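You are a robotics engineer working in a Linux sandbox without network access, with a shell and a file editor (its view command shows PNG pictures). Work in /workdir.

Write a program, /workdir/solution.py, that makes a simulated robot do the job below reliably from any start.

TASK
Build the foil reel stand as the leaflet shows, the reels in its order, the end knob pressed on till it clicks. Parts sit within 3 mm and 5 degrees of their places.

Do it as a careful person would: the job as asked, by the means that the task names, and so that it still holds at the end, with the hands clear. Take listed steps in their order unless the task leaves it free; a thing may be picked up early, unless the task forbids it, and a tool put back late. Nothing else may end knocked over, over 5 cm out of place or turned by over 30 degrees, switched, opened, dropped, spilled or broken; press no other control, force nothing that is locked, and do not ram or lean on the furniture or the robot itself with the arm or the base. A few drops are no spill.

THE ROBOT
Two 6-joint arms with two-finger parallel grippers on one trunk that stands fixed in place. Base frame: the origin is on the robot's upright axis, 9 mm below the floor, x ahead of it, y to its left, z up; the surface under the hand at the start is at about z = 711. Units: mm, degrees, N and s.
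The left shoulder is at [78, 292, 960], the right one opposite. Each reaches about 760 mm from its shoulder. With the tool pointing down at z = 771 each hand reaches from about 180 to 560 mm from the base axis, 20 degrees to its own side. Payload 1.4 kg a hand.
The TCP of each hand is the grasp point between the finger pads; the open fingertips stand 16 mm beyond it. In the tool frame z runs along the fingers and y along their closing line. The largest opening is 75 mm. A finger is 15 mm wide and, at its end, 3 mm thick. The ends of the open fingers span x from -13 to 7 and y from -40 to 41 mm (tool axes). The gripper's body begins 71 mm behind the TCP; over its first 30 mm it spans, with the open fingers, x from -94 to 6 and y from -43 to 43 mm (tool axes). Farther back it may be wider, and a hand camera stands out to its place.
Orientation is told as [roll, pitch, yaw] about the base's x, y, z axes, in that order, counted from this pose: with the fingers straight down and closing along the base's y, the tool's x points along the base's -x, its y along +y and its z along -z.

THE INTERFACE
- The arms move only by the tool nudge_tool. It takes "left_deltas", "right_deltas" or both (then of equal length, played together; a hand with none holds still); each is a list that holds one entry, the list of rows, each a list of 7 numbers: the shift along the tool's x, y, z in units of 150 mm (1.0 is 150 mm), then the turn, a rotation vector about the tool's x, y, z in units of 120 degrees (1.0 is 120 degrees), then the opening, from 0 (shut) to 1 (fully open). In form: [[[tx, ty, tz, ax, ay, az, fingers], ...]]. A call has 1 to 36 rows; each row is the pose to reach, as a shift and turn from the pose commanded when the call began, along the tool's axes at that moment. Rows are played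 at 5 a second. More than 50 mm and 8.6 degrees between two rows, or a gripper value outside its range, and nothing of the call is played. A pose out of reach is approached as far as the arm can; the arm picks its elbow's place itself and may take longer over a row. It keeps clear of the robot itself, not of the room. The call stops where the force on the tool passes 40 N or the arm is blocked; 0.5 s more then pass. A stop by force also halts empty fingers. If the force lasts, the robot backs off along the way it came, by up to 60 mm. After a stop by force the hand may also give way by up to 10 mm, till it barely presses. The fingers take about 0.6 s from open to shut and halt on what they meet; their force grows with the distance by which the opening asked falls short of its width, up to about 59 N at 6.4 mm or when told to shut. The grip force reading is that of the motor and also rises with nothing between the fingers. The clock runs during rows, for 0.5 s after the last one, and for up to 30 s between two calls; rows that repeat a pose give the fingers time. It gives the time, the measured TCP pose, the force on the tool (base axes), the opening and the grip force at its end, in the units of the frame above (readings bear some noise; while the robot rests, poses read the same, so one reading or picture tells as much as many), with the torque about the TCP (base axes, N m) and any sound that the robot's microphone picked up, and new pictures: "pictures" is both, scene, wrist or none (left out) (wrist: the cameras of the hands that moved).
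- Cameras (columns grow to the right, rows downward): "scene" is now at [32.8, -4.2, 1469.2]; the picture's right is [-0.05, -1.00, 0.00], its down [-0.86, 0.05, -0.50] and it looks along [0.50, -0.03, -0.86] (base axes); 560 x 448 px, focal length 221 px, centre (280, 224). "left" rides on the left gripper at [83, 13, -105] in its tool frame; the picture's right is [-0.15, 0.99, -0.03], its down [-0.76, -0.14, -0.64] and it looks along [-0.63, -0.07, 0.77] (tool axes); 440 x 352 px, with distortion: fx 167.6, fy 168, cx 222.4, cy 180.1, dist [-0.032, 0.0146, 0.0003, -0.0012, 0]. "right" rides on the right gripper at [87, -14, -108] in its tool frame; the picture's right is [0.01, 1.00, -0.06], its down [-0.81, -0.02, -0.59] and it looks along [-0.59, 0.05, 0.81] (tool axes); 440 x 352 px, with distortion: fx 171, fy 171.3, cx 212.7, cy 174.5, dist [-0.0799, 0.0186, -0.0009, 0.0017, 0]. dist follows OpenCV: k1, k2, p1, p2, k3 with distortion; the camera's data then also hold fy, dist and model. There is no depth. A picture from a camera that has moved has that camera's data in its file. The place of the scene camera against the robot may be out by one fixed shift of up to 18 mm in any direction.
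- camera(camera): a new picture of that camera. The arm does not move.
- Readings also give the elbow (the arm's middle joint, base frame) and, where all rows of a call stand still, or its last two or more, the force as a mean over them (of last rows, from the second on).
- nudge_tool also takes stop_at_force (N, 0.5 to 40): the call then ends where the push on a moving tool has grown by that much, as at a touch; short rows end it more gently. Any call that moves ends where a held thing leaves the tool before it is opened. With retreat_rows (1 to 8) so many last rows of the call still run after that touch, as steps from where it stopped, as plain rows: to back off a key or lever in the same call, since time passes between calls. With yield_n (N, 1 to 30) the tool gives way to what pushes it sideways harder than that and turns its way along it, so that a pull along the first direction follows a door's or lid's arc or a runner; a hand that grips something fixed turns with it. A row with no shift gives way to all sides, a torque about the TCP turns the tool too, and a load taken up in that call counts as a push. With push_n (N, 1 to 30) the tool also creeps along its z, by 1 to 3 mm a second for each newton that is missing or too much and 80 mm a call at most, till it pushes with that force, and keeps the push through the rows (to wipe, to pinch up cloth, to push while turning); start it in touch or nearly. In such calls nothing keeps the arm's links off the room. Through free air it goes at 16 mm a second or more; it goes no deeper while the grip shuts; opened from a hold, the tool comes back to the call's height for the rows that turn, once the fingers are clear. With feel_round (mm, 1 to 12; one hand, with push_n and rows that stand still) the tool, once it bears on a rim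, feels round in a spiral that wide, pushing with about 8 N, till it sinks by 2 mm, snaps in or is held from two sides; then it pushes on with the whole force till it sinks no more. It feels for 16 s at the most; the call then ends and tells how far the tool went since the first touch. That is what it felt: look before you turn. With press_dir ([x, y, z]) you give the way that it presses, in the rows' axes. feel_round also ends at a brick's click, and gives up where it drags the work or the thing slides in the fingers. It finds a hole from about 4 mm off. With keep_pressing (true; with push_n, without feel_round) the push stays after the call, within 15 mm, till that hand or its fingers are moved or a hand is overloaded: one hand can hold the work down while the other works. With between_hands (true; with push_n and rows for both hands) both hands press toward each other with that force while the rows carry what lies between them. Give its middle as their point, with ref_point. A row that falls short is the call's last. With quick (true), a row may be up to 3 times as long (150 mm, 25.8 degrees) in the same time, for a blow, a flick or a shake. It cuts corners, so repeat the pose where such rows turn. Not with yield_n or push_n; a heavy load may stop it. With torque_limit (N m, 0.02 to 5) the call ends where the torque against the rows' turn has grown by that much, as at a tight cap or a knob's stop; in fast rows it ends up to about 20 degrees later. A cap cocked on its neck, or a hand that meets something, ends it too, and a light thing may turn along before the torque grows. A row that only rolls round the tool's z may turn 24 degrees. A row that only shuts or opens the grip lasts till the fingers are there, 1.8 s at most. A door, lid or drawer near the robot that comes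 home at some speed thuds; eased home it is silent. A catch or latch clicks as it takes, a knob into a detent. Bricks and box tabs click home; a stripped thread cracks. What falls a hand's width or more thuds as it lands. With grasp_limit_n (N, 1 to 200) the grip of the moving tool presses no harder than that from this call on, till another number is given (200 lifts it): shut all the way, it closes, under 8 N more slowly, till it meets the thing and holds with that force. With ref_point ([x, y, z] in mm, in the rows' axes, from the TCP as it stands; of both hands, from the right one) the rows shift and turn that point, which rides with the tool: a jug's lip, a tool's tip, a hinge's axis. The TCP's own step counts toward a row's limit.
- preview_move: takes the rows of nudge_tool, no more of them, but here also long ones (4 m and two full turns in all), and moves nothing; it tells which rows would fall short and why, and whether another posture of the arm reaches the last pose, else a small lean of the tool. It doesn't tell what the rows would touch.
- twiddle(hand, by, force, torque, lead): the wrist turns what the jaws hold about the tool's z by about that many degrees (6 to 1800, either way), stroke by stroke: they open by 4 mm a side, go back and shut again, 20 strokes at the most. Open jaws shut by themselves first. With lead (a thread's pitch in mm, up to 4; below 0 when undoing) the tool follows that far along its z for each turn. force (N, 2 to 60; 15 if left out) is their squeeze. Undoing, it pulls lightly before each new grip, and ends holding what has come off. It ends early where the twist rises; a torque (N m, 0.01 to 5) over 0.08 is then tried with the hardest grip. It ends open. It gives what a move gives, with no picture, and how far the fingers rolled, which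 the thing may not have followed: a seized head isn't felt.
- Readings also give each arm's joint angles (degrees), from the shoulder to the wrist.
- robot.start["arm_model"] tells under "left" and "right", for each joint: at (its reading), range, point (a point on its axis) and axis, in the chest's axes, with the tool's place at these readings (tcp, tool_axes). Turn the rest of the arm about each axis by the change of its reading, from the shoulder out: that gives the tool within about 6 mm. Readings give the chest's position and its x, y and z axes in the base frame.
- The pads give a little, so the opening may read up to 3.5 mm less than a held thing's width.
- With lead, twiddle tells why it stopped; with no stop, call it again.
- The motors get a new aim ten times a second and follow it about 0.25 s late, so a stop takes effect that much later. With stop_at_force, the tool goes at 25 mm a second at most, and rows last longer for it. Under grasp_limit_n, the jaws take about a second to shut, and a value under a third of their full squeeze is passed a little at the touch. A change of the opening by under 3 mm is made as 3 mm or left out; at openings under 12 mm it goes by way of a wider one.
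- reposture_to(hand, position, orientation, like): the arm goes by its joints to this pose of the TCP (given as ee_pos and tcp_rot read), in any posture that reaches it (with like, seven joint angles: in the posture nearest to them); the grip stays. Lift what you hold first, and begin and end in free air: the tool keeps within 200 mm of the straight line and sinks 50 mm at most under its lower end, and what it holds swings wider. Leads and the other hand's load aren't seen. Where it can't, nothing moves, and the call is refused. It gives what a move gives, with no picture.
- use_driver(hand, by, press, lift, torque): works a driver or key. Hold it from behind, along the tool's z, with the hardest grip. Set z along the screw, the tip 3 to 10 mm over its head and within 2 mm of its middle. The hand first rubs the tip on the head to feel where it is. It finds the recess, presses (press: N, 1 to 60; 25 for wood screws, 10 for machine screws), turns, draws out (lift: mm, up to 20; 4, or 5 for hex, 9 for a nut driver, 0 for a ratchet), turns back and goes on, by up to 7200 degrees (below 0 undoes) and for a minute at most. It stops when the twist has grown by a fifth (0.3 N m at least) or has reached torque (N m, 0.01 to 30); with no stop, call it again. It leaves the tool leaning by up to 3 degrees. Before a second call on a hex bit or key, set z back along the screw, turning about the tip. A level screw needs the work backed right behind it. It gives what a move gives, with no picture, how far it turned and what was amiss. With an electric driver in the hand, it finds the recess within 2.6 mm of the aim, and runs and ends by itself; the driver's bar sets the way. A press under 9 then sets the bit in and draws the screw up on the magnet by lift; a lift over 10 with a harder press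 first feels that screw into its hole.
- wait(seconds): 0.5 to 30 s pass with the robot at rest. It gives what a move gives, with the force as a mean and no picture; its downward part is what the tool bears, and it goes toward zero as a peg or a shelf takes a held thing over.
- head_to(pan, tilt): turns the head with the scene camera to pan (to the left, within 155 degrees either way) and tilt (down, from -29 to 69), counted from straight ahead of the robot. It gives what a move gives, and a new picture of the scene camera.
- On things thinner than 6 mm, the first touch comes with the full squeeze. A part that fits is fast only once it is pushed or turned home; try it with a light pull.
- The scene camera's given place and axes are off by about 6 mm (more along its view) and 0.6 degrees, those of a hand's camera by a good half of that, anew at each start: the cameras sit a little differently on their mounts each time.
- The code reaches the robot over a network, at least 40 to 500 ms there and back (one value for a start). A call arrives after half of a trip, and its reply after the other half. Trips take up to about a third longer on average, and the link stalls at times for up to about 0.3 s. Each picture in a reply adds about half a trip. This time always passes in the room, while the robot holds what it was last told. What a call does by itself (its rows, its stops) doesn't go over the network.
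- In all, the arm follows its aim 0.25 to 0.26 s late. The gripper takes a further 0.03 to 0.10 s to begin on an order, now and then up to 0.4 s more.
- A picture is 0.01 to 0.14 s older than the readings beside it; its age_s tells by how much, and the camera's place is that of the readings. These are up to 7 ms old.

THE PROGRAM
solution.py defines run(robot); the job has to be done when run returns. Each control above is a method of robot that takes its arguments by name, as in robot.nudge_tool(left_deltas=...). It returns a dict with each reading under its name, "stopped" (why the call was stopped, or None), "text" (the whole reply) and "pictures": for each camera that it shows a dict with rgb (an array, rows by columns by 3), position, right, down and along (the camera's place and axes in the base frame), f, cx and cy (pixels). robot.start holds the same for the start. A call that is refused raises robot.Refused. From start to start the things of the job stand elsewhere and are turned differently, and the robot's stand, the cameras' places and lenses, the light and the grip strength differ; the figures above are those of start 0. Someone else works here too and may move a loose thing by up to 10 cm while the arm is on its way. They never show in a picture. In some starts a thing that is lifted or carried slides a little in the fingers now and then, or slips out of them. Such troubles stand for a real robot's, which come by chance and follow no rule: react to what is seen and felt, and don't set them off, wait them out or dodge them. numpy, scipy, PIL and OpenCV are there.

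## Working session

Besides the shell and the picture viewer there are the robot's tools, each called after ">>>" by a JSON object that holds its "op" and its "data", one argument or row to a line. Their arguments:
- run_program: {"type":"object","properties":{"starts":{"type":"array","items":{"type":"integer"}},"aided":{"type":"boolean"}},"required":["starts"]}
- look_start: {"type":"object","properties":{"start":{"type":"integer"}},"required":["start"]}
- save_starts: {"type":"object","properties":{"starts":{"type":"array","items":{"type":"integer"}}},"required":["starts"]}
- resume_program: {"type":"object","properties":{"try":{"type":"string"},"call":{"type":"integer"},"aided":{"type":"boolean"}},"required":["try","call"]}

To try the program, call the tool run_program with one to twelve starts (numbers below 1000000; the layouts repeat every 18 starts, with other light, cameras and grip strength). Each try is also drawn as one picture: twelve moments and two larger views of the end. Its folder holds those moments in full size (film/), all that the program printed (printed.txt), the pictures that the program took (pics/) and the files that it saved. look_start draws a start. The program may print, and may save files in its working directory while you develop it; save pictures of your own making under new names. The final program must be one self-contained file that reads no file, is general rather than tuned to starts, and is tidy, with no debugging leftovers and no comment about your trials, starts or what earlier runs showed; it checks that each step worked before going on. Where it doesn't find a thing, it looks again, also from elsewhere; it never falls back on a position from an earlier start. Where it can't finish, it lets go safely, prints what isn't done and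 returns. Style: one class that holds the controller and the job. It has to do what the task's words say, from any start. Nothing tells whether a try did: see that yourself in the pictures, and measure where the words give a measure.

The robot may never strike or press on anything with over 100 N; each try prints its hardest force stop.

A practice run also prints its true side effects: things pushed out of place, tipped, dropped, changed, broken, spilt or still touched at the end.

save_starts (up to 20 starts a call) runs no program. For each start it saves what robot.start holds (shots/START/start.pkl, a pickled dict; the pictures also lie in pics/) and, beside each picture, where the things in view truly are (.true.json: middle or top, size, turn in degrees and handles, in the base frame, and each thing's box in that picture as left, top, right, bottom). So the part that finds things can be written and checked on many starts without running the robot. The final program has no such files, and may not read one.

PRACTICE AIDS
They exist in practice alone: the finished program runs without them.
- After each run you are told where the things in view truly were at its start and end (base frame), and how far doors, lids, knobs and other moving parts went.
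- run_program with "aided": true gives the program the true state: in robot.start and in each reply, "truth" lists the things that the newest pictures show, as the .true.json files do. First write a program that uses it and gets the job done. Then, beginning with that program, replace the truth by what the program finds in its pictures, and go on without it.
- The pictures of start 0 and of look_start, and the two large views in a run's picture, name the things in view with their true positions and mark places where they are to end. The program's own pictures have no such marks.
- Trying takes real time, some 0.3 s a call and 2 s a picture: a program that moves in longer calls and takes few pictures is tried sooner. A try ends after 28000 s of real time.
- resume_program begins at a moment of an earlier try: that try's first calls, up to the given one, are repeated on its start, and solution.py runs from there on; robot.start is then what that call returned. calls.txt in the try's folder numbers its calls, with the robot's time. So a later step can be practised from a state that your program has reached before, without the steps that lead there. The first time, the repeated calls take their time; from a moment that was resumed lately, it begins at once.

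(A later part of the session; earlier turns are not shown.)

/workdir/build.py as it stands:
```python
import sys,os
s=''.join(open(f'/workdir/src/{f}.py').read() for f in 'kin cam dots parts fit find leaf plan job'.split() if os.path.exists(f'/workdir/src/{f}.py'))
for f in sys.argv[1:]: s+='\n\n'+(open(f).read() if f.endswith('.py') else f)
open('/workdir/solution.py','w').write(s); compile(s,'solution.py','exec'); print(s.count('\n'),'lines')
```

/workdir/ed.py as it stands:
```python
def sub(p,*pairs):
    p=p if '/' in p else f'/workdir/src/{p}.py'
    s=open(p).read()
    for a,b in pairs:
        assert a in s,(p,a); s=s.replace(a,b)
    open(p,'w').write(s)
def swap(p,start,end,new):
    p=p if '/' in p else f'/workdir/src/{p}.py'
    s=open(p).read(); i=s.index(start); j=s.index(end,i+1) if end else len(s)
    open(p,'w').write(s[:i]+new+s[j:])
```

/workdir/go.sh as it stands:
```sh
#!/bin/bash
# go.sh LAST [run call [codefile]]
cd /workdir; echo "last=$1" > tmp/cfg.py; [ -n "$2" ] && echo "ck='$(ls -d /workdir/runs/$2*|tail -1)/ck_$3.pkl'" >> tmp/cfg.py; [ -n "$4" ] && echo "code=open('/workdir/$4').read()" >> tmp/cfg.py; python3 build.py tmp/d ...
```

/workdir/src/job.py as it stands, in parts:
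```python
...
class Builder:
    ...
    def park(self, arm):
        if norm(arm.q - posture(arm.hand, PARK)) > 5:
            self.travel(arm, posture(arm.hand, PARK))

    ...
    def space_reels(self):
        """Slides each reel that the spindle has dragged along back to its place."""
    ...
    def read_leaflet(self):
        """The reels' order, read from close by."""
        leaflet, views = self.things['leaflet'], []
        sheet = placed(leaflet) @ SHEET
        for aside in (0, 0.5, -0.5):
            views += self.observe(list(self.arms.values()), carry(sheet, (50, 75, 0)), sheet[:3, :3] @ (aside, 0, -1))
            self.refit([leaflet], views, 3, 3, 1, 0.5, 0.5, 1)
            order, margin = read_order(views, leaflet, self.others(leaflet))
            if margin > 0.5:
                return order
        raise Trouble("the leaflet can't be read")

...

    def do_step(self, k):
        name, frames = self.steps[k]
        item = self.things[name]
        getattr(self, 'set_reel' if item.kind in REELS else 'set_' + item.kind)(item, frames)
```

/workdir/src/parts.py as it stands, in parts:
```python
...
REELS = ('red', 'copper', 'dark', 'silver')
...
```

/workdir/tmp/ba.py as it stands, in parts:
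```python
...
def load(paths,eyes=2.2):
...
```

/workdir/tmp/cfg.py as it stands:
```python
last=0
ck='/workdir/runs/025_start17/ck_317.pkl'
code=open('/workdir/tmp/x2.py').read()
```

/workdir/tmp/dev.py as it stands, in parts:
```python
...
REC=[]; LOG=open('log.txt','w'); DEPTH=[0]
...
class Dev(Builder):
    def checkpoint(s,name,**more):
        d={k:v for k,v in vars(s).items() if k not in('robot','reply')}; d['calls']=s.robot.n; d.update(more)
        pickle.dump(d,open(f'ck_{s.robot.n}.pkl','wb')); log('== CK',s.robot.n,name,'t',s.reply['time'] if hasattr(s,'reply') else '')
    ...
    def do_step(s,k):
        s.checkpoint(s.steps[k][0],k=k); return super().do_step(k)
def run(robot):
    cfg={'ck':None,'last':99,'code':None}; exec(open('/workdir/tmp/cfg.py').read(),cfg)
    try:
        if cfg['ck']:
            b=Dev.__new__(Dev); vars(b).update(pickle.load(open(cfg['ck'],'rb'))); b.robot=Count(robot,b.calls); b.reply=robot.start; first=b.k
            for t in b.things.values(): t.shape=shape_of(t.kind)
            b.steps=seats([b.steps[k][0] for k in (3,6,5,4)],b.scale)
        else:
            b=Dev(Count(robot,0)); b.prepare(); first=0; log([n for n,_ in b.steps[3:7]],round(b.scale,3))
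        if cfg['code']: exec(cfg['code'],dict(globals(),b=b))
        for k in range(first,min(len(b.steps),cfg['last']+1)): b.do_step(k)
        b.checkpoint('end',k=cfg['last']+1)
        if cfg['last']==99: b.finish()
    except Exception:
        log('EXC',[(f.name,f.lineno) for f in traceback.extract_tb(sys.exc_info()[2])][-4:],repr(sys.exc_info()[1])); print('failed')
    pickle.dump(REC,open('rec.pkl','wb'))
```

```bash
cd /workdir && cat src/kin.py src/cam.py; cat lib.py ed.py lg py; ls tmp | head -100
```

```text
from itertools import permutations, product
from types import SimpleNamespace

import cv2
import numpy as np
from scipy.spatial import ConvexHull, cKDTree
from scipy.spatial.transform import Rotation

SIDE = {'left': 1.0, 'right': -1.0}
X, Y, Z = np.eye(3)
DOWN = np.diag([-1.0, 1.0, -1.0])
norm, inverse = np.linalg.norm, np.linalg.inv


# Geometry. Poses are 4 x 4 matrices; most of these functions also take stacks of their arguments.
def unit(v):
    return v / np.maximum(norm(v, axis=-1, keepdims=True), 1e-12)


def skew(v):
    result = np.zeros(v.shape + (3,))
    result[..., 2, 1], result[..., 0, 2], result[..., 1, 0] = v[..., 0], v[..., 1], v[..., 2]
    return result - np.swapaxes(result, -1, -2)


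def turn(vector):
    """Rotation matrix of a rotation vector in degrees."""
    vector = np.radians(np.asarray(vector, float))
    angle, cross = norm(vector, axis=-1)[..., None, None], skew(unit(vector))
    return np.eye(3) + np.sin(angle) * cross + (1 - np.cos(angle)) * cross @ cross


def turn_of(matrix):
    """Rotation vector, in degrees, of a rotation matrix or a pose."""
    return Rotation.from_matrix(matrix[..., :3, :3]).as_rotvec(degrees=True)


def pose(place=(0, 0, 0), axes=np.eye(3)):
    result = np.zeros(np.broadcast_shapes(np.shape(place)[:-1], axes.shape[:-2]) + (4, 4))
    result[..., :3, :3], result[..., :3, 3], result[..., 3, 3] = axes, place, 1
    return result


def turned(axis, angles):
    return pose(axes=turn(np.multiply.outer(angles, axis)))


def carry(frame, points):
    points = np.asarray(points, float)
    place = frame[..., :3, 3]
    return points @ np.swapaxes(frame[..., :3, :3], -1, -2) + (place if points.ndim == 1 else place[..., None, :])


def moved(frame, change):
    """A frame after a shift (mm) and a turn about its own origin (degrees), both in world axes."""
    return pose(frame[..., :3, 3] + change[..., :3], turn(change[..., 3:]) @ frame[..., :3, :3])


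def change_to(frame, goal):
    return np.concatenate([goal[..., :3, 3] - frame[..., :3, 3], turn_of(goal @ inverse(frame))], -1)


def lever(arm):
    """Carries a shift and turn over to a point that lies this far off."""
    result = np.eye(6)
    result[:3, 3:] = -np.radians(skew(np.asarray(arm, float)))
    return result


def tool_axes(roll, pitch, yaw):
    return turn(Z * yaw) @ turn(Y * pitch) @ turn(X * roll) @ DOWN


# The arm: six joints, the fixed third reading left out.
SHOULDER_Z = 960.0
WRIST_TO_TCP = np.array([44.0, 0.0, 166.3])
LOW = np.array([-148.0, -88, 22, -88, 2, -118])
HIGH = np.array([173.0, 118, 175, 88, 178, 118])


def chain(hand, q):
    """Joint points, joint axes and the tool's pose at the joint angles q."""
    side = SIDE[hand]
    axes = np.array([-side * Z, Y, Y, Y, side * X, side * Z])
    links = ([20.0, 0, 0], [0, 0, 264.0], [245.0, 0, 60], [0, 0, -74.0], [0.0, 0, 0], DOWN @ WRIST_TO_TCP)
    turns = turn((q - np.array([0, 0, 90, 90, 90, 0]))[..., None] * axes)
    place, rot = np.zeros(q.shape[:-1] + (3,)) + [60, 300 * side, SHOULDER_Z], np.eye(3)
    points, directions = [], []
    for k, link in enumerate(links):
        rot = rot @ turns[..., k, :, :]
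        points.append(place)
        directions.append(rot @ axes[k])
        place = place + rot @ link
    return np.stack(points, -2), np.stack(directions, -2), pose(place, rot @ DOWN)


def forward(hand, q):
    return chain(hand, q)[2]


def jacobian(hand, q):
    """Shift of the TCP (mm) and turn of the tool (degrees) for each degree of each joint."""
    points, axes, tool = chain(hand, q)
    return np.vstack([np.radians(np.cross(axes, tool[:3, 3] - points)).T, axes.T])


def joints_for(hand, tool):
    """Joint angles that give this tool pose; where the arm is too short, the elbow's is out of its range."""
    side = SIDE[hand]
    x, y, z = np.moveaxis(carry(tool, -WRIST_TO_TCP) - [60.0, 300 * side, SHOULDER_Z], -1, 0)
    azimuth, m = np.arctan2(y, x), tool[..., :3, :3] * np.diag(DOWN)
    cos, sin = np.cos(azimuth)[..., None], np.sin(azimuth)[..., None]
    ahead, aside = cos * m[..., 0, :] + sin * m[..., 1, :], cos * m[..., 1, :] - sin * m[..., 0, :]
    pitch, lean = np.arctan2(ahead[..., 2], m[..., 2, 2]), -np.arcsin(np.clip(aside[..., 2], -1, 1))
    out, up = np.hypot(x, y) - 20 + 74 * np.sin(pitch), z + 74 * np.cos(pitch)
    span, upper, fore = np.hypot(out, up), 264.0, np.hypot(245, 60)
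    shoulder = np.arctan2(out, up) - np.arccos(np.clip((span ** 2 + upper ** 2 - fore ** 2) / (2 * span * upper), -1, 1))
    elbow = np.arccos(np.clip((span ** 2 - upper ** 2 - fore ** 2) / (2 * upper * fore), -1, 1)) + np.arctan2(60, 245)
    return np.degrees(np.stack([-side * azimuth, shoulder, elbow, pitch + np.pi - shoulder - elbow, np.pi / 2 + side * lean,
                                side * np.arctan2(aside[..., 0], aside[..., 1])], -1))

# Cameras. A camera's frame has x to the picture's right, y down and z along its view.
def view_of(picture):
    """A picture with its lens and the pose that the robot gives for its camera."""
    u, _, vt = np.linalg.svd(np.array([picture['right'], picture['down'], picture['along']], float).T)
    dist = picture.get('dist')
    view = SimpleNamespace(
        rgb=np.asarray(picture['rgb'], np.float32), given=pose(picture['position'], u @ vt),
        focal=np.array([picture['f'], picture.get('fy', picture['f'])]), centre=np.array([picture['cx'], picture['cy']]) - 0.5,
        dist=np.zeros(5) if dist is None else np.asarray(dist, float), state=None, hands=[])
    view.pose = view.given.copy()
    view.size = np.array(view.rgb.shape[1::-1])
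    corners = rays(view, np.array([[0, 0], [1, 0], [0, 1], [1, 1]]) * view.size)
    view.widest = 1.05 * (corners[:, :2] ** 2).sum(1).max()
    return view


def rays(view, pixels):
    """Directions, in the camera's frame and with z = 1, of these pixels."""
    matrix = np.array([[view.focal[0], 0, view.centre[0]], [0, view.focal[1], view.centre[1]], [0, 0, 1]])
    flat = cv2.undistortPointsIter(np.asarray(pixels, float).reshape(-1, 1, 2), matrix, view.dist, None, None, (1, 20, 0))
    return np.c_[flat.reshape(-1, 2), np.ones(len(flat))]


def pixels_of(view, local):
    """Pixels of points given in the camera's frame; far outside the picture for those out of view."""
    depth = np.maximum(local[..., 2], 1e-3)
    x, y = local[..., 0] / depth, local[..., 1] / depth
    k1, k2, p1, p2, k3 = view.dist
    out = x * x + y * y > view.widest
    x, y = np.where(out, 0, x), np.where(out, 0, y)
    r = x * x + y * y
    gain = 1 + r * (k1 + r * (k2 + r * k3))
    bent = np.stack([x * gain + 2 * p1 * x * y + p2 * (r + 2 * x * x), y * gain + p1 * (r + 2 * y * y) + 2 * p2 * x * y], -1)
    return np.where(out[..., None], -1000.0, bent * view.focal + view.centre)


def project(view, points):
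    return pixels_of(view, carry(inverse(view.pose), points))


def pixel_grid(view, step):
    return np.stack(np.meshgrid(np.arange(0, view.size[0], step), np.arange(0, view.size[1], step)), -1) + (step - 1) / 2


def in_picture(view, pixels, margin=0.0):
    return ((pixels >= margin) & (pixels <= view.size - 1 - margin)).all(-1)


def on_level(camera, directions, height=0.0):
    """Where rays given in a camera's frame meet the level plane at this height."""
    d = directions @ camera[:3, :3].T
    return camera[:3, 3] + d * ((height - camera[2, 3]) / np.minimum(d[..., 2:], -1e-3))


def sample(image, pixels):
    pixels = np.asarray(pixels, np.float32)
    grid = pixels if pixels.ndim == 3 else pixels.reshape(1, -1, 2)
    values = cv2.remap(image, grid[..., 0], grid[..., 1], cv2.INTER_LINEAR, borderMode=cv2.BORDER_REPLICATE)
    return values.reshape(pixels.shape[:-1] + image.shape[2:])


def from_above(view, low, high, step, height=0.0):
    """The picture laid out on a level plane: colours, where they are seen, and the points."""
    x, y = np.meshgrid(np.arange(low[0], high[0], step), np.arange(low[1], high[1], step), indexing='ij')
    points = np.stack([x, y, np.full(x.shape, height)], -1)
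    pixels = project(view, points)
    return sample(view.rgb, pixels), in_picture(view, pixels, 1), points


def blur(image, sigma):
    return cv2.GaussianBlur(image, (0, 0), sigma)

import pickle,json,glob,os,sys,time
for f in os.environ.get('PARTS','kin cam dots parts fit find leaf plan job').split():
    p=f'/workdir/src/{f}.py'
    if os.path.exists(p): exec(compile(open(p).read(),p,'exec'))
np.set_printoptions(precision=2,suppress=True,linewidth=170)
def save(n,im): cv2.imwrite('/workdir/tmp/'+n+'.png',np.clip(im,0,255).astype(np.uint8)[...,::-1] if im.ndim==3 else np.clip(im,0,255).astype(np.uint8))
def ortho(v,F,a,b,ra,rb,off=(0,0,0),sc=4,grid=10):
    A,B=np.meshgrid(np.arange(ra[0],ra[1],1/sc),np.arange(rb[0],rb[1],1/sc))
    P=carry(F,A[...,None]*a+B[...,None]*b+np.array(off)); im=np.ascontiguousarray(np.clip(sample(v.rgb.astype(np.float32),project(v,P))*1.4,0,255).astype(np.uint8))
    for x in range(int(np.ceil(ra[0]/grid))*grid,ra[1],grid):
        for y in range(int(np.ceil(rb[0]/grid))*grid,rb[1],grid): cv2.circle(im,(int((x-ra[0])*sc),int((y-rb[0])*sc)),2 if x%50==0 and y%50==0 else 1,(255,0,0) if x==0 or y==0 else (0,255,255),-1)
    return im
def tile(ims,cols):
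    H=max(i.shape[0] for i in ims);W=max(i.shape[1] for i in ims)
    ims=[cv2.copyMakeBorder(i,0,H-i.shape[0],0,W-i.shape[1],0) for i in ims]
    while len(ims)%cols: ims.append(np.zeros_like(ims[0]))
    return np.vstack([np.hstack(ims[i:i+cols]) for i in range(0,len(ims),cols)])
def draw(v,items,sc=3,crop=None,rot=True,allv=False):
    im=cv2.resize(np.clip(v.rgb,0,255).astype(np.uint8),None,fx=sc,fy=sc,interpolation=cv2.INTER_CUBIC); eye=v.pose[:3,3]; PP=[]
    for it in items:
        if not any(b.lines or b.rings for b in it.shape): continue
        P,_=edge_points(it,eye,max(1,1.5*np.linalg.norm(it.pose[:3,3]-eye)/v.focal[0])); d,_,_=cast(items+getattr(v,'hands',[]),eye,unit(P-eye))
        p=project(v,P[allv|(d>np.linalg.norm(P-eye,axis=1)-2)]); p=p[in_picture(v,p)]; PP.append(p)
        for x,y in ((p+.5)*sc).astype(int): im[y,x]=(0,255,255)
    if crop and len(PP[0]):
        c=((PP[0].min(0)+PP[0].max(0))/2*sc).astype(int); c=np.clip(c,crop//2,np.array(im.shape[1::-1])-crop//2); im=im[c[1]-crop//2:c[1]+crop//2,c[0]-crop//2:c[0]+crop//2]
    return np.ascontiguousarray(im[::-1,::-1]) if rot and v.size[0]==440 else im
def survey_of(s):
    B=pickle.load(open(sorted(glob.glob(f'runs/*_start{s}/survey.pkl'))[-1],'rb'))
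    for a in B['arms'].values(): a.errors=np.delete(a.errors,range(12,18))
    for v in [B['scene']]+B['views']:
        v.rgb=v.rgb.astype(np.float32); v.hands=[]; balance(v); v.state=getattr(v,'state',None)
        if v.state: v.hands=[SimpleNamespace(kind='hand',pose=v.pose@inverse(moved(v.state.eye,B['arms'][v.state.hand].errors[18:24])),scale=1,shape=hand_shape(75))]
    return SimpleNamespace(**B)
def truth_of(s):
    T={}
    for f in glob.glob(f'/workdir/shots/{s}/pics/*.true.json'):
        d=json.load(open(f))
        for t in (d if isinstance(d,list) else d['things']): T[t['name']]=t
    return T
def sub(p,*pairs):
    p=p if '/' in p else f'/workdir/src/{p}.py'
    s=open(p).read()
    for a,b in pairs:
        assert a in s,(p,a); s=s.replace(a,b)
    open(p,'w').write(s)
def swap(p,start,end,new):
    p=p if '/' in p else f'/workdir/src/{p}.py'
    s=open(p).read(); i=s.index(start); j=s.index(end,i+1) if end else len(s)
    open(p,'w').write(s[:i]+new+s[j:])
#!/bin/bash
cd /workdir; d=$(ls -d runs/*${1:+_start$1} | sort | tail -1); echo $d; tail -n ${2:-200} $d/log.txt | sed 's/  */ /g; s/-0\. /0 /g; s/\. / /g; s/\[ /[/'
#!/bin/bash
cd /workdir; OPENBLAS_NUM_THREADS=1 PYTHONPATH=/workdir:$PYTHONPATH exec python3 "$@"
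T0.pkl
T1.pkl
T10.pkl
T11.pkl
T12.pkl
T13.pkl
T14.pkl
T15.pkl
T16.pkl
T17.pkl
T2.pkl
T3.pkl
T4.pkl
T5.pkl
T6.pkl
T7.pkl
T8.pkl
T9.pkl
a.png
b.png
ba.pkl
ba.py
cfg.py
d1.py
det.py
dev.py
dev0.py
dims.py
dry.py
e1.py
e2.py
e3.py
e4.py
em.pkl
em.py
exp.py
fa.py
gt.pkl
gt.py
k.py
lay.py
m0.png
m1.png
m1.py
med.pkl
o1
o1.py
o2
pf.py
q.py
sit.py
t.py
t2.py
x1.py
x2.py
```

```bash
cd /workdir && cat src/dots.py; cat vw.py; ls runs | tail -20; cat runs/031*/printed.txt | head -30; ls runs/031*
```

```text
# The spots of the table cloth serve as landmarks. The table's top is the plane z = 0.
def find_spots(view, reach):
    """Rays to the cloth's spots in a picture, out to this distance from the camera's foot."""
    step = 1.5
    foot = view.pose[:2, 3]
    low, high = np.maximum(foot - reach, (50, -750)), np.minimum(foot + reach, (900, 650))
    rgb, seen, _ = from_above(view, low, high, step)
    grey = np.log(blur(rgb.mean(2), 1.0) + 8)
    dark = blur(grey, 7 / step) - blur(grey, 3.6 / step)
    whole = cv2.erode(seen.astype(np.uint8), np.ones((19, 19)), borderValue=0) > 0
    i, j = np.nonzero((dark == cv2.dilate(dark, np.ones((9, 9)))) & (dark > 0.025) & whole)
    if len(i) == 0:
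        return np.zeros((0, 3))
    slope = np.stack([dark[i + 1, j] - dark[i - 1, j], dark[i, j + 1] - dark[i, j - 1]], 1) / 2
    mixed = (dark[i + 1, j + 1] + dark[i - 1, j - 1] - dark[i + 1, j - 1] - dark[i - 1, j + 1]) / 4
    bend = np.stack([dark[i + 1, j] + dark[i - 1, j] - 2 * dark[i, j] - 1e-7, mixed,
                     mixed, dark[i, j + 1] + dark[i, j - 1] - 2 * dark[i, j] - 1e-7], 1).reshape(-1, 2, 2)
    peaks = np.c_[i, j] - np.clip(np.linalg.solve(bend, slope[..., None])[..., 0], -1, 1)
    angles = np.arange(16) * np.pi / 8
    around = peaks[:, None, ::-1] + 12.5 / step * np.c_[np.cos(angles), np.sin(angles)]
    ring = sample(grey, around) - sample(grey, peaks[:, ::-1])[:, None]
    contrast = np.median(ring, 1)
    colour = sample(blur(rgb, 1.5), around)
    tint = (np.ptp(colour, axis=2) / (colour.mean(2) + 10)).max(1)
    good = (contrast > 0.12) & (contrast < 0.9) & (ring.min(1) > 0.45 * contrast) & (ring.max(1) < 1.6 * contrast) & (tint < 0.3)
    local = carry(inverse(view.pose), np.c_[low + peaks[good] * step, np.zeros(good.sum())])
    distance = norm(local, axis=1)
    coarse = local[:, 2] * distance / view.pose[2, 3] / view.focal[0]
    return (local / local[:, 2:])[coarse < 6.0]


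def spot_errors(view, camera, spots, marks):
    """Weighted misfit of marks against spots, with its slopes by the camera's pose and by the marks."""
    arm = np.c_[marks, np.zeros(len(marks))] - camera[:3, 3]
    local = arm @ camera[:3, :3]
    depth = np.maximum(local[:, 2:], 10.0)
    by_point = (np.eye(3) - (local / depth)[:, :, None] * Z)[:, :2] @ camera[:3, :3].T / depth[..., None]
    by_mark = by_point[..., :2]
    spread = (0.08 / view.focal[0]) ** 2 * np.eye(2) + 0.15 ** 2 * by_mark @ by_mark.transpose(0, 2, 1)
    weight = inverse(np.linalg.cholesky(spread))
    error = weight @ (local / depth - spots)[:, :2, None]
    return error[..., 0], weight @ np.concatenate([-by_point, np.radians(by_point @ skew(arm))], 2), weight @ by_mark


def fit_camera(view, camera, spots, marks, guess, tolerance, rounds=2):
    """The camera pose that lays these spots on their marks, tied loosely to a guess."""
    tie = 1 / np.array([15, 15, 15, 5, 5, 5.0]) ** 2
    for _ in range(rounds):
        error, slope, _ = spot_errors(view, camera, spots, marks)
        trust = 1 / (1 + (error ** 2).sum(1) / tolerance ** 2) / max(1, tolerance / 2) ** 2
        firmness = np.einsum('n,nij,nik->jk', trust, slope, slope) + np.diag(tie)
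        pull = np.einsum('n,nij,ni->j', trust, slope, error) - tie * change_to(camera, guess)
        camera = moved(camera, -np.linalg.solve(firmness, pull))
    return camera, firmness


def match_spots(view, marks, search):
    """The best match of a view's spots with the marks that lies within search mm, or None."""
    if len(view.spots) < 8:
        return None
    tree, guess = cKDTree(marks), view.pose
    hits = on_level(guess, view.spots)[:, :2]
    company = (norm(hits[:, None] - hits, axis=2) < 60) @ (tree.query(hits)[0] < 16).astype(float)
    merit = company - norm(hits - guess[:2, 3], axis=1) / 25
    best = None
    for _ in range(4):
        seed = np.argmax(merit)
        apart = norm(hits - hits[seed], axis=1)
        merit[apart < 45] -= 100
        for mark in tree.query_ball_point(hits[seed], search):
            camera = moved(guess, np.r_[marks[mark] - hits[seed], np.zeros(4)])
            for radius, gate, tolerance in ((35, 9, 16), (60, 8, 12), (95, 7, 8), (150, 6, 5), (240, 5, 3), (900, 4, 2), (900, 3, 2)):
                gap, nearest = tree.query(on_level(camera, view.spots)[:, :2])
                use = (gap < gate) & (apart < radius)
                camera, firmness = fit_camera(view, camera, view.spots[use], marks[nearest[use]], guess, tolerance)
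            misfit = norm(spot_errors(view, camera, view.spots, marks[nearest])[0], axis=1)
            good = misfit < 4
            score = np.exp(-misfit ** 2 / 12).sum() - 0.2 * ((gap < 12) & ~good).sum()
            if best is None or score > best.score:
                best = SimpleNamespace(score=score, pose=camera, firmness=firmness, share=good.sum() / max(1, (gap < 12).sum()),
                                       spots=np.nonzero(misfit < 6)[0], marks=nearest[misfit < 6])
        if best is not None and best.share > 0.75 and best.score > 14:
            break
    return best


# How an arm truly stands differs from its readings. The errors, six numbers each: joint offsets,
# sag for each N m, the arm's mount, the camera's mount, and what is left near the present posture.
ERROR_MEAN = np.r_[np.zeros(6), 0.04, 0.04, 0.04, 0.5, 0.65, 0.5, 0, 0, 0, 0, -0.6, 0, np.zeros(12)]
ERROR_SPREAD = np.r_[1.5, 0.5, 0.7, 2.2, 2.2, 2.5, 0.01, 0.02, 0.05, 0.12, 0.2, 0.01,
                     1.5, 1.5, 1.5, 0.25, 0.6, 0.25, 2.2, 2.2, 2.2, 0.22, 0.22, 0.22, 0.06, 0.05, 0.05, 0.1, 0.1, 0.1]
VIEW_SPREAD = np.array([0.25, 0.25, 0.25, 0.05, 0.05, 0.05])


def joint_load(hand, q):
    """The torque (N m) that an arm's own weight puts on each joint."""
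    points, axes, tool = chain(hand, q)
    masses = ((1, points[..., 1:3, :].mean(-2), 1.5), (2, points[..., 2:4, :].mean(-2), 1.0), (3, points[..., 4, :], 0.45),
              (5, points[..., 5, :] + tool[..., :3, 2] * 60, 0.9))
    return -sum(0.00981 * mass * np.cross(axes, at[..., None, :] - points)[..., 2] * (np.arange(6) <= last) for last, at, mass in masses)


def stretch(q):
    """How far the elbow is into the nearly straight range, in which the readings tell the reach poorly."""
    return np.maximum(0, 65 - q[..., 2])


def bend(arm, q, errors):
    """How far the true joint angles lie from the readings q."""
    return errors[:6] + errors[6:12] * joint_load(arm.hand, q) + errors[24:]


def mount(hand, errors):
    """Takes poses from the frame of an arm's readings to that of the table."""
    shoulder = pose((60, 300 * SIDE[hand], SHOULDER_Z))
    return moved(shoulder, errors[12:18]) @ inverse(shoulder)


def true_poses(arm, errors):
    """Tool and camera poses over the table for an arm's readings, and the camera's slope by the errors."""
    q, foot = arm.q + bend(arm, arm.q, errors), mount(arm.hand, errors)
    tool = foot @ forward(arm.hand, q)
    camera = tool @ moved(arm.eye, errors[18:24])
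    by_joint = lever(camera[:3, 3] - tool[:3, 3]) @ jacobian(arm.hand, q)
    slope = np.hstack([by_joint, by_joint * joint_load(arm.hand, arm.q),
                       lever(camera[:3, 3] - carry(foot, chain(arm.hand, q)[0][0])), np.kron(np.eye(2), tool[:3, :3]), by_joint])
    return tool, camera, slope


def survey_fit(scene, views, marks, table):
    """Fits the marks, the cameras' poses and both arms' errors to a scene view and some hand views."""
    views = [scene] + views
    first = {'left': 0, 'right': 30}
    errors = np.tile(ERROR_MEAN, 2)
    errors[[14, 44]] = -table
    expected, spread = errors.copy(), np.diag(np.tile(ERROR_SPREAD, 2) ** 2)
    spread[np.ix_([14, 44], [14, 44])] += 20.0 ** 2
    given = moved(scene.given, np.r_[0, 0, -table, 0, 0, 0])
    count = 60 + 6 * len(views)
    for _ in range(6):
        firmness, pull = np.eye(count + marks.size) * 1e-6, np.zeros(count + marks.size)
        firmness[:60, :60] = inverse(spread)
        pull[:60] = firmness[:60, :60] @ (errors - expected)
        for k, view in enumerate(views):
            own = 60 + 6 * k + np.arange(6)
            error, by_pose, by_mark = spot_errors(view, view.pose, view.spots[view.match.spots], marks[view.match.marks])
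            trust, slope = 1 / (1 + (error ** 2).sum(1) / 4), np.concatenate([by_pose, by_mark], 2)
            index = np.c_[np.tile(own, (len(error), 1)), count + 2 * view.match.marks[:, None] + [0, 1]]
            np.add.at(firmness, (index[:, :, None], index[:, None]), np.einsum('n,nij,nik->njk', trust, slope, slope))
            np.add.at(pull, index, np.einsum('n,nij,ni->nj', trust, slope, error))
            if view is scene:
                index, slope, error = own, np.eye(6), change_to(given, view.pose)
                weight = np.diag(1 / np.array([12, 12, 20, 0.5, 0.5, 0.5]) ** 2)
            else:
                arm = first[view.state.hand] + np.arange(30)
                _, camera, by_error = true_poses(view.state, errors[arm])
                index, slope, error = np.r_[own, arm[:24]], np.c_[np.eye(6), -by_error[:, :24]], change_to(camera, view.pose)
                local = by_error[:, 24:] * ERROR_SPREAD[24:]
                weight = inverse(local @ local.T + np.diag(VIEW_SPREAD ** 2))
            firmness[np.ix_(index, index)] += slope.T @ weight @ slope
            pull[index] += slope.T @ weight @ error
        step = -np.linalg.solve(firmness, pull)
        errors, marks = errors + step[:60], marks + step[count:].reshape(-1, 2)
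        for k, view in enumerate(views):
            view.pose = moved(view.pose, step[60 + 6 * k:66 + 6 * k])
    doubt = inverse(firmness[:count, :count])
    return marks, {hand: (errors[k:k + 30], doubt[k:k + 30, k:k + 30]) for hand, k in first.items()}


def read_joints(hand, reply):
    """The best estimate of the joint angles from a reply's angles and tool pose."""
    q = np.delete(np.array(reply[hand + '_joint angles'], float), 2)
    weight = 1 / np.array([0.1, 0.1, 0.1, 0.06, 0.06, 0.06])
    slope = jacobian(hand, q) * weight[:, None]
    error = weight * change_to(forward(hand, q), read_pose(hand, reply))
    return q + np.linalg.solve(slope.T @ slope + np.eye(6) / 0.05 ** 2, slope.T @ error)


def read_pose(hand, reply):
    return pose(reply[hand + '_ee_pos'], tool_axes(*reply[hand + '_tcp_rot']))

from lib import *
# vw.py RUN scale crop n[:name] ...
d=sorted(glob.glob('runs/*'+sys.argv[1].strip('-')+'*'))[-1]; sc=float(sys.argv[2]); crop=int(sys.argv[3]); ims=[]
for a in sys.argv[4:]:
    n,_,name=a.partition(':'); raw=n.endswith('r'); v,T=pickle.load(open(f'{d}/v{n.strip("r")}.pkl','rb'))
    I=[t for k,t in T.items() if name and k.startswith(name.replace('_',' '))][:1]; I+=[t for t in T.values() if not any(t is i for i in I)]
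    im=cv2.resize(v.rgb,None,fx=sc,fy=sc,interpolation=cv2.INTER_CUBIC) if raw else draw(v,I,sc,rot=False)
    if crop:
        c=((project(v,I[0].pose[:3,3]) if name else v.centre)*sc).astype(int); c=np.clip(c,crop//2,np.array(im.shape[1::-1])-crop//2); im=im[c[1]-crop//2:c[1]+crop//2,c[0]-crop//2:c[0]+crop//2]
    im=np.ascontiguousarray(im); cv2.putText(im,n,(3,14),0,.5,(255,0,0),1); ims.append(im)
save('a',tile(ims,min(len(ims),max(1,1500//ims[0].shape[1]))))
013_start17
014_start17
015_start17
016_start17
017_start17
018_start10
018_start13
019_start17
020_start17
021_start17
022_start17
023_start17
024_start17
025_start17
026_start17
027_start17
028_start17
029_start17
030_start17
031_start17
calls.txt
ck_317.pkl
ck_353.pkl
ck_432.pkl
ck_448.pkl
film
film.png
log.txt
pics
printed.txt
rec.pkl
solution.py
v320.pkl
v331.pkl
v336.pkl
v353.pkl
v356.pkl
v362.pkl
v367.pkl
v369.pkl
v374.pkl
v381.pkl
v383.pkl
v388.pkl
v393.pkl
v395.pkl
v399.pkl
v405.pkl
v408.pkl
v412.pkl
v418.pkl
v420.pkl
v423.pkl
v432.pkl
v435.pkl
v441.pkl
v448.pkl
```

```bash
cd /workdir && python3 -c "
import json,glob
d=json.load(open(sorted(glob.glob('shots/17/pics/*scene.true.json'))[0]))
for t in (d if isinstance(d,list) else d['things']): print(t)
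"; head -5 runs/031*/calls.txt; tail -3 runs/031*/calls.txt; ./lg "" 75 | cut -c1-110
```

```text
{'name': 'reel stand base', 'centre': [499.0, -58.0, 707.0], 'size': [201.0, 105.0, 29.0], 'yaw': -80.0, 'tilt': 0, 'foot_top_z': [693.0, 721.0], 'box': [255, 174, 324, 216]}
{'name': 'stand cheek', 'centre': [466.0, 203.0, 750.0], 'size': [15.0, 54.0, 107.0], 'yaw': -90.0, 'tilt': 0, 'foot_top_z': [696.0, 804.0], 'box': [198, 190, 210, 214]}
{'name': 'stand cheek', 'centre': [468.0, 136.0, 750.0], 'size': [15.0, 54.0, 107.0], 'yaw': -92.0, 'tilt': 0, 'foot_top_z': [696.0, 804.0], 'box': [221, 184, 231, 212]}
{'name': 'copper foil reel', 'centre': [312.0, 118.0, 726.0], 'size': [54.0, 54.0, 29.0], 'yaw': -114.0, 'tilt': 90, 'foot_top_z': [699.0, 752.0], 'box': [227, 239, 239, 259]}
{'name': 'silver foil reel', 'centre': [311.0, 242.0, 726.0], 'size': [54.0, 54.0, 29.0], 'yaw': 85.0, 'tilt': 90, 'foot_top_z': [699.0, 752.0], 'box': [181, 242, 197, 262]}
{'name': 'red foil reel', 'centre': [312.0, 56.0, 726.0], 'size': [54.0, 54.0, 29.0], 'yaw': -114.0, 'tilt': 90, 'foot_top_z': [699.0, 752.0], 'box': [249, 238, 261, 257]}
{'name': 'dark foil reel', 'centre': [311.0, 180.0, 726.0], 'size': [54.0, 54.0, 29.0], 'yaw': -118.0, 'tilt': 90, 'foot_top_z': [699.0, 752.0], 'box': [204, 241, 218, 260]}
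{'name': 'steel spindle', 'centre': [285.0, -280.0, 713.0], 'size': [25.0, 25.0, 196.0], 'yaw': -1.0, 'tilt': 90, 'foot_top_z': [700.0, 725.0], 'box': [338, 243, 407, 254]}
{'name': 'top bar', 'centre': [417.0, -330.0, 701.0], 'size': [176.0, 25.0, 17.0], 'yaw': -16.0, 'tilt': 0, 'foot_top_z': [693.0, 710.0], 'box': [370, 186, 383, 238]}
{'name': 'blue end knob', 'centre': [283.0, -77.0, 709.0], 'size': [25.0, 25.0, 21.0], 'yaw': -90.0, 'tilt': 90, 'foot_top_z': [696.0, 721.0], 'box': [298, 251, 306, 260]}
{'name': 'leaflet', 'centre': [692.0, -127.0, 834.0], 'size': [447.0, 205.0, 282.0], 'yaw': -92.0, 'tilt': 0, 'foot_top_z': [693.0, 975.0], 'box': [228, 63, 380, 173]}
1 3.0 s nudge_tool
2 3.8 s reposture_to
3 4.7 s reposture_to
4 5.8 s head_to
5 11.0 s nudge_tool
446 686.2 s nudge_tool
447 688.0 s nudge_tool
448 688.1 s camera
runs/031_start17
 386 settle [-1 0 -0.4 -0.1 0.2 0.1] 2 ->0.6
 387 fingers right 0 52.5 15.3 [0.2 0.1 0.1]
 388 fit base 0.98/284 [-0.3 -0.1 -0.6 0 0 -0.1]
 388 offset dark [-1.4 0 0.2 0.3 -0.2 0.4]
 389 offset dark [-1.3 0.1 0.7 0.3 -0.2 0.5]
 390 offset dark [-0.4 0.6 0.6 0.4 -0.2 1 ]
 391 fingers right 67.5 67.5 0.1 [-0.8 -0.7 -0.4]
 393 fit base 0.98/335 [0.3 0 0.5 0 0 0.1]
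 393 fit dark 0.99/31 [-0.9 -0.5 0.1 0 0 -0.1]
 393 fit red 0.87/73 [-0.3 -0.2 -0.1 0 -0.1 -0.1]
 393 fit silver 0.93/43 [0 -0.1 0.1 0 0 0 ]
 393 fit copper 0.97/44 [-0.1 0 0 0 0 0 ]
 393 offset dark [-1.2 0 0.6 0.4 -0.2 1 ]
 395 fit red 0.86/76 [-0.3 0 -0.3 0 0 -0.1]
 397 settle [0 -1.8 0.3 -0.4 0 0 ] 1 ->1.1
 398 fingers right 0 52.8 14.7 [0 0.1 -0.1]
 399 fit base 0.94/247 [-0.6 -0.3 -0.6 -0.1 0.1 0 ]
 399 offset red [0.3 0.3 -0.5 0.2 -0.6 -0.1]
 400 offset red [0.8 0.5 0.1 0.3 -0.7 -0.2]
 401 offset red [0.8 0.4 0 0.3 -0.7 -0.2]
 402 offset red [-0.2 1.9 1.3 0.4 -0.6 -0.2]
 403 fingers right 67.8 67.8 0.0 [0.6 0.4 0.3]
 405 fit base 0.98/300 [0.1 0.3 0.4 0.1 0.1 -0.1]
 405 fit dark 0.91/41 [-0.8 0.4 0 0 0 0 ]
 405 fit red 0.66/58 [1.3 -0.6 -0.1 0 -0.1 -0.1]
 405 fit silver 0.94/51 [0.4 0.1 0.1 0 0 0 ]
 405 fit copper 0.99/46 [0.2 0 -0.1 0 -0.1 0.1]
 405 offset red [1.2 1.3 1.2 0.4 -0.8 -0.3]
 408 fit silver 0.76/61 [5.9 -0.3 0.3 0 0 1.8]
 410 settle [-0.1 2.1 -0.9 0.1 0.1 0 ] 1 ->8.0
 411 fingers left 0 53.0 13.8 [2.2 -0.2 0 ]
 412 fit base 0.85/224 [-0.3 0.3 0 0.4 0 0 ]
 412 offset silver [0.3 -2 0.4 -0.4 0.2 2.1]
 413 offset silver [1.5 -0.7 0.7 -0.7 -0.1 2.2]
 414 offset silver [0.7 -1.7 -0.3 -0.7 0 2.1]
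 415 offset silver [0.3 -1.8 -0.2 -0.6 0 1.7]
 416 fingers left 67.9 67.9 0.0 [0.1 -0.2 0 ]
 418 fit base 0.93/296 [-0.1 -0.2 0 0.1 0.1 0 ]
 418 fit dark None
 418 fit red 0.64/51 [-1.7 -0.6 -0.1 0 0 0 ]
 418 fit silver 0.75/34 [-1 0.9 -0.1 0 0 0 ]
 418 fit copper 0.93/43 [1.7 -0.6 -0.1 0 0.1 0 ]
 418 offset silver [-0.8 -1 -0.3 -0.6 0 1.7]
 420 fit copper 0.90/36 [0 -0.6 -0.1 0 0 -1.6]
 421 settle [-0.7 0.1 -0.5 -0.2 0.5 -0.2] 0 ->1.2
 422 fingers left 0 53.2 13.4 [0.5 -0.4 0 ]
 423 fit base 0.86/272 [-0.1 0.1 -0.1 0.1 -0.1 0 ]
 423 offset copper [-1.3 -0.2 -0.1 12.5 -0.5 -1.1]
 424 slide [0.8 1.9 2.2 0.2 -0.3 0 ]
 424 offset copper [0.8 2.2 2.3 12.7 -0.7 -1 ]
 425 offset copper [-1.4 -0.3 0.4 12.4 -0.4 -1.1]
 426 offset copper [0.8 1.5 0 12.5 -0.6 -1.1]
 427 offset copper [0.8 1.5 0 12.5 -0.5 -1.1]
 428 offset copper [-1 -0.4 0.3 12.4 -0.4 -1.1]
 429 slide [1.3 1.7 2.1 0.2 -0.4 0 ]
 429 offset copper [1.4 2 2.2 12.7 -0.8 -1 ]
 430 fingers left 68.2 68.2 0.0 [0.2 -0.1 0.2]
 432 fit base 0.94/316 [0.2 0 -0.2 0 0 0 ]
 432 fit dark None
 432 fit red 0.66/43 [0.2 -0.1 0 0 0 0 ]
 432 fit silver 0.72/28 [1.6 0.6 0.1 0 0 0 ]
 432 fit copper 0.76/39 [-1.6 -0.4 0 0 0 0.1]
 432 offset copper [-0.2 1.6 2.1 12.7 -0.8 -1 ]
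 == CK 432 bar t 658.4
 435 fit bar 1.00/190 [0.5 0.1 0.3 0 0 -0.1]
 437 settle [-1.1 -0.1 -1.1 0 0.1 0.3] 1 ->0.8
 438 fingers right 0 24.0 53.2 [0.1 0 0.1]
 441 fit bar 0.97/137 [-1.7 0.5 -0.2 0.1 -0.5 0 ]
 441 fit base 1.00/168 [0.2 -0.3 0.5 -0.3 0 0 ]
 443 settle [0.3 -2 -0.1 -0.4 0.3 -0.7] 1 ->1.1
 445 offset bar [-2.6 0.2 -0.2 0.6 0.4 0.4]
 446 fingers right 39.0 39.0 0.1 [-0.3 -0.9 -1 ]
 448 fit base 0.99/240 [0 0.6 0.1 -0.1 0 -0.1]
 448 fit bar 1.00/155 [-1.3 -0.9 0.3 0.1 -0.1 0.4]
 == CK 448 end t 688.0
```

```bash
cd /workdir && cat > tmp/e1.py <<'EOF'
from ed import *
swap('job',"    def do_step(self, k):",None,'''    def do_step(self, k):
        if k == 9:
            return self.space_reels()
        name, frames = self.steps[min(k, 9)]
        item = self.things[name]
        getattr(self, 'set_reel' if item.kind in REELS else 'set_' + item.kind)(item, frames)

    def finish(self):
        for arm in self.arms.values():
            self.park(arm)
''')
sub('job',("if margin > 0.5:","if margin > 0.3:"))
sub('/workdir/tmp/dev.py',("min(len(b.steps),cfg['last']+1)","min(11,cfg['last']+1)"),
("            return r\n        return f","            if k=='camera' and r.get('truth'): TRUTH[s.n]=r['truth']\n            return r\n        return f"),
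("REC=[];","REC=[]; TRUTH={};"),
("        s.checkpoint(s.steps[k][0],k=k); return","        if s.robot.start.get('truth'): s.robot.camera(camera='scene')\n        s.checkpoint(s.steps[min(k,9)][0] if k!=9 else 'space',k=k); return"),
("    pickle.dump(REC,open('rec.pkl','wb'))","    if robot.start.get('truth'): b.robot.camera(camera='scene')\n    pickle.dump(REC,open('rec.pkl','wb')); pickle.dump(TRUTH,open('truth.pkl','wb'))"))
EOF
./py tmp/e1.py && ./go.sh 99
```

```text
1738 lines
```

>>> {"op": "run_program", "data": {
  "starts": [18,23,24,27],
  "aided": true
}}

```text
start 18: the program ran to its end; ended at 636 s after 392 calls; force stops 0; side effects: none; picture: runs/032_start18/film.png
truly, at the start (base frame, mm): reel stand base middle [538.0, -98.0, 726.0], turned -148.0 degrees; stand cheek middle [590.0, 173.0, 770.0], turned -101.0 degrees; stand cheek middle [577.0, 105.0, 770.0], turned -101.0 degrees; copper foil reel middle [421.0, 119.0, 745.0], turned -68.0 degrees; silver foil reel middle [446.0, 241.0, 745.0], turned 78.0 degrees; red foil reel middle [409.0, 58.0, 745.0], turned -70.0 degrees; dark foil reel middle [434.0, 180.0, 745.0], turned -70.0 degrees; steel spindle middle [314.0, -265.0, 731.0], turned 171.0 degrees; top bar middle [514.0, -317.0, 720.0], turned -2.0 degrees; blue end knob middle [354.0, -65.0, 728.0], turned 79.0 degrees
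truly, at the end (base frame, mm): reel stand base middle [506.0, -45.0, 726.0], turned -99.0 degrees; stand cheek middle [495.0, -117.0, 770.0], turned -99.0 degrees; stand cheek middle [517.0, 25.0, 770.0], turned -99.0 degrees; copper foil reel middle [514.0, 2.0, 764.0], turned -9.0 degrees; silver foil reel middle [509.0, -30.0, 764.0], turned -10.0 degrees; red foil reel middle [503.0, -63.0, 764.0], turned -9.0 degrees; dark foil reel middle [498.0, -94.0, 764.0], turned 170.0 degrees; steel spindle middle [505.0, -53.0, 765.0], turned -12.0 degrees; top bar middle [506.0, -47.0, 816.0], turned 81.0 degrees; blue end knob middle [521.0, 44.0, 765.0], turned 171.0 degrees

start 23: the program ran to its end; ended at 75 s after 28 calls; force stops 0; side effects: none; picture: runs/032_start23/film.png
truly, at the start (base frame, mm): reel stand base middle [569.0, -137.0, 713.0], turned 133.0 degrees; stand cheek middle [612.0, 159.0, 755.0], turned -95.0 degrees; stand cheek middle [606.0, 92.0, 755.0], turned -95.0 degrees; copper foil reel middle [450.0, 88.0, 731.0], turned 80.0 degrees; silver foil reel middle [461.0, 211.0, 731.0], turned 87.0 degrees; red foil reel middle [445.0, 26.0, 731.0], turned 80.0 degrees; dark foil reel middle [456.0, 150.0, 731.0], turned 80.0 degrees; steel spindle middle [386.0, -305.0, 718.0], turned -6.0 degrees; top bar middle [559.0, -340.0, 707.0], turned 160.0 degrees; blue end knob middle [403.0, -103.0, 714.0], turned -95.0 degrees
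truly, at the end (base frame, mm): reel stand base middle [569.0, -137.0, 713.0], turned 133.0 degrees; stand cheek middle [612.0, 159.0, 755.0], turned -95.0 degrees; stand cheek middle [606.0, 92.0, 755.0], turned -95.0 degrees; copper foil reel middle [450.0, 88.0, 731.0], turned 80.0 degrees; silver foil reel middle [461.0, 211.0, 731.0], turned 87.0 degrees; red foil reel middle [445.0, 26.0, 731.0], turned 80.0 degrees; dark foil reel middle [456.0, 150.0, 731.0], turned 80.0 degrees; steel spindle middle [386.0, -305.0, 718.0], turned -6.0 degrees; top bar middle [559.0, -340.0, 707.0], turned 160.0 degrees; blue end knob middle [403.0, -103.0, 714.0], turned -95.0 degrees; leaflet middle [817.0, -167.0, 841.0], turned -91.0 degrees
failed

start 24: the program ran to its end; ended at 471 s after 287 calls; force stops 0; side effects: knob holder is still touched; picture: runs/032_start24/film.png
truly, at the start (base frame, mm): reel stand base middle [543.0, -124.0, 709.0], turned -113.0 degrees; stand cheek middle [620.0, 148.0, 752.0], turned -102.0 degrees; stand cheek middle [607.0, 82.0, 752.0], turned -102.0 degrees; red foil reel middle [439.0, 36.0, 727.0], turned -113.0 degrees; silver foil reel middle [477.0, 218.0, 727.0], turned 74.0 degrees; copper foil reel middle [451.0, 97.0, 727.0], turned -113.0 degrees; dark foil reel middle [464.0, 158.0, 727.0], turned -113.0 degrees; steel spindle middle [341.0, -286.0, 714.0], turned 170.0 degrees; top bar middle [496.0, -393.0, 703.0], turned -157.0 degrees; blue end knob middle [382.0, -87.0, 711.0], turned -102.0 degrees
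truly, at the end (base frame, mm): reel stand base middle [515.0, -53.0, 709.0], turned -120.0 degrees; stand cheek middle [481.0, -114.0, 752.0], turned -119.0 degrees; stand cheek middle [550.0, 8.0, 752.0], turned -120.0 degrees; red foil reel middle [538.0, -14.0, 746.0], turned -30.0 degrees; silver foil reel middle [524.0, -39.0, 746.0], turned -30.0 degrees; copper foil reel middle [510.0, -64.0, 746.0], turned 150.0 degrees; dark foil reel middle [495.0, -89.0, 746.0], turned 150.0 degrees; steel spindle middle [513.0, -58.0, 747.0], turned 151.0 degrees; top bar middle [496.0, -393.0, 703.0], turned -157.0 degrees; blue end knob middle [382.0, -87.0, 711.0], turned -102.0 degrees; leaflet middle [765.0, -214.0, 820.0], turned -97.0 degrees
failed

start 27: the program ran to its end; ended at 84 s after 31 calls; force stops 0; side effects: none; picture: runs/032_start27/film.png
truly, at the start (base frame, mm): reel stand base middle [523.0, 20.0, 726.0], turned -75.0 degrees; stand cheek middle [494.0, 269.0, 771.0], turned -85.0 degrees; stand cheek middle [501.0, 199.0, 771.0], turned -85.0 degrees; copper foil reel middle [348.0, 169.0, 745.0], turned 75.0 degrees; silver foil reel middle [336.0, 292.0, 745.0], turned 104.0 degrees; red foil reel middle [354.0, 107.0, 745.0], turned 73.0 degrees; dark foil reel middle [342.0, 230.0, 745.0], turned 73.0 degrees; steel spindle middle [356.0, -230.0, 732.0], turned -174.0 degrees; top bar middle [581.0, -261.0, 720.0], turned -65.0 degrees; blue end knob middle [337.0, -27.0, 728.0], turned 175.0 degrees
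truly, at the end (base frame, mm): reel stand base middle [580.0, 51.0, 726.0], turned -76.0 degrees; stand cheek middle [501.0, 199.0, 771.0], turned -85.0 degrees; copper foil reel middle [348.0, 169.0, 745.0], turned 75.0 degrees; silver foil reel middle [336.0, 292.0, 745.0], turned 104.0 degrees; red foil reel middle [354.0, 107.0, 745.0], turned 73.0 degrees; dark foil reel middle [342.0, 230.0, 745.0], turned 73.0 degrees; steel spindle middle [356.0, -230.0, 732.0], turned -174.0 degrees; top bar middle [581.0, -261.0, 720.0], turned -65.0 degrees; blue end knob middle [337.0, -27.0, 728.0], turned 175.0 degrees; leaflet middle [763.0, 16.0, 850.0], turned -80.0 degrees
failed
```

```bash
cd /workdir; for s in 23 27; do ./lg $s 8 | cut -c1-200; done; ./lg 24 14| cut -c1-200; ./lg 18 400 | grep -E '==|!!|EXC|None|order' | cut -c1-160
```

```text
runs/032_start23
 26 fit leaflet 0.99/225 [1 1.8 -0.3 0 0.1 0.1]
 order (['copper', 'silver', 'red', 'dark'], np.float64(0.5510055496179382))
 ['copper', 'dark', 'red', 'silver'] 0.948
 == CK 27 base t 71.9
 EXC [('run', 1732), ('do_step', 1721), ('do_step', 1662), ('set_base', 1631)] Trouble('there is no place at which the arms can build the stand')
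runs/032_start27
 26 look right 1 None
 26 fit leaflet 0.92/192 [1.6 0.8 -1.2 0 -0.1 -0.2]
 order (['copper', 'silver', 'red', 'dark'], np.float64(0.45167693717158874))
 ['copper', 'dark', 'red', 'silver'] 0.985
 == CK 27 base t 71.1
 30 fit base None
 EXC [('set_base', 1636), ('shift', 1612), ('fetch', 1418), ('grasp', 1406)] Trouble('the base is not where it was')
runs/032_start24
 271 fit base 0.90/110 [-0.2 0.1 0 0 0 0 ]
 271 offset spindle [1.5 2.5 2.9 -0.1 0.2 -0.5]
 272 slide [2.3 6.5 6.8 0.4 0.2 -0.9]
 272 offset spindle [-4.1 3.7 3.3 0.5 0.1 -0.2]
 273 fit base 0.71/113 [-5 0.1 0 0 0 0 ]
 273 offset spindle [0.9 3.6 3.3 0.5 0.1 -0.2]
 274 fingers right 38.9 39.1 0.1 [2.4 3.2 0.3]
 276 fit base 0.95/232 [1.2 3.1 0.1 -0.1 0 0.7]
 276 fit spindle 1.00/36 [-1.3 0.6 -0.4 0 -0.1 0.4]
 == CK 277 knob t 453.2
 280 fit knob 0.99/62 [1.4 -0.1 -0.4 0 0 0.3]
 285 settle [-1 0.7 -1.1 -0.1 0.3 0 ] 4 ->3.3
 286 fingers left 0 31.5 54.4 [3.2 -1 0.3]
 EXC [('do_step', 1662), ('set_knob', 1556), ('fetch', 1418), ('grasp', 1412)] Trouble('the fingers missed the knob')
 26 look right 2 None
 order (['copper', 'silver', 'red', 'dark'], np.float64(0.6856534602402172))
 == CK 27 base t 69.1
 == CK 39 cheek 1 t 90.8
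 == CK 75 cheek 2 t 157.9
 == CK 96 copper t 190.4
 == CK 114 dark t 218.9
 == CK 135 red t 256.0
 == CK 154 silver t 282.8
 == CK 179 spindle t 325.8
 == CK 239 knob t 402.1
 !! 271 nudge_tool None ['heard: snap']
 == CK 278 space t 461.7
 359 fit dark None
 369 fit dark None
 369 fit copper None
 == CK 370 bar t 597.2
 == CK 390 end t 631.1
```

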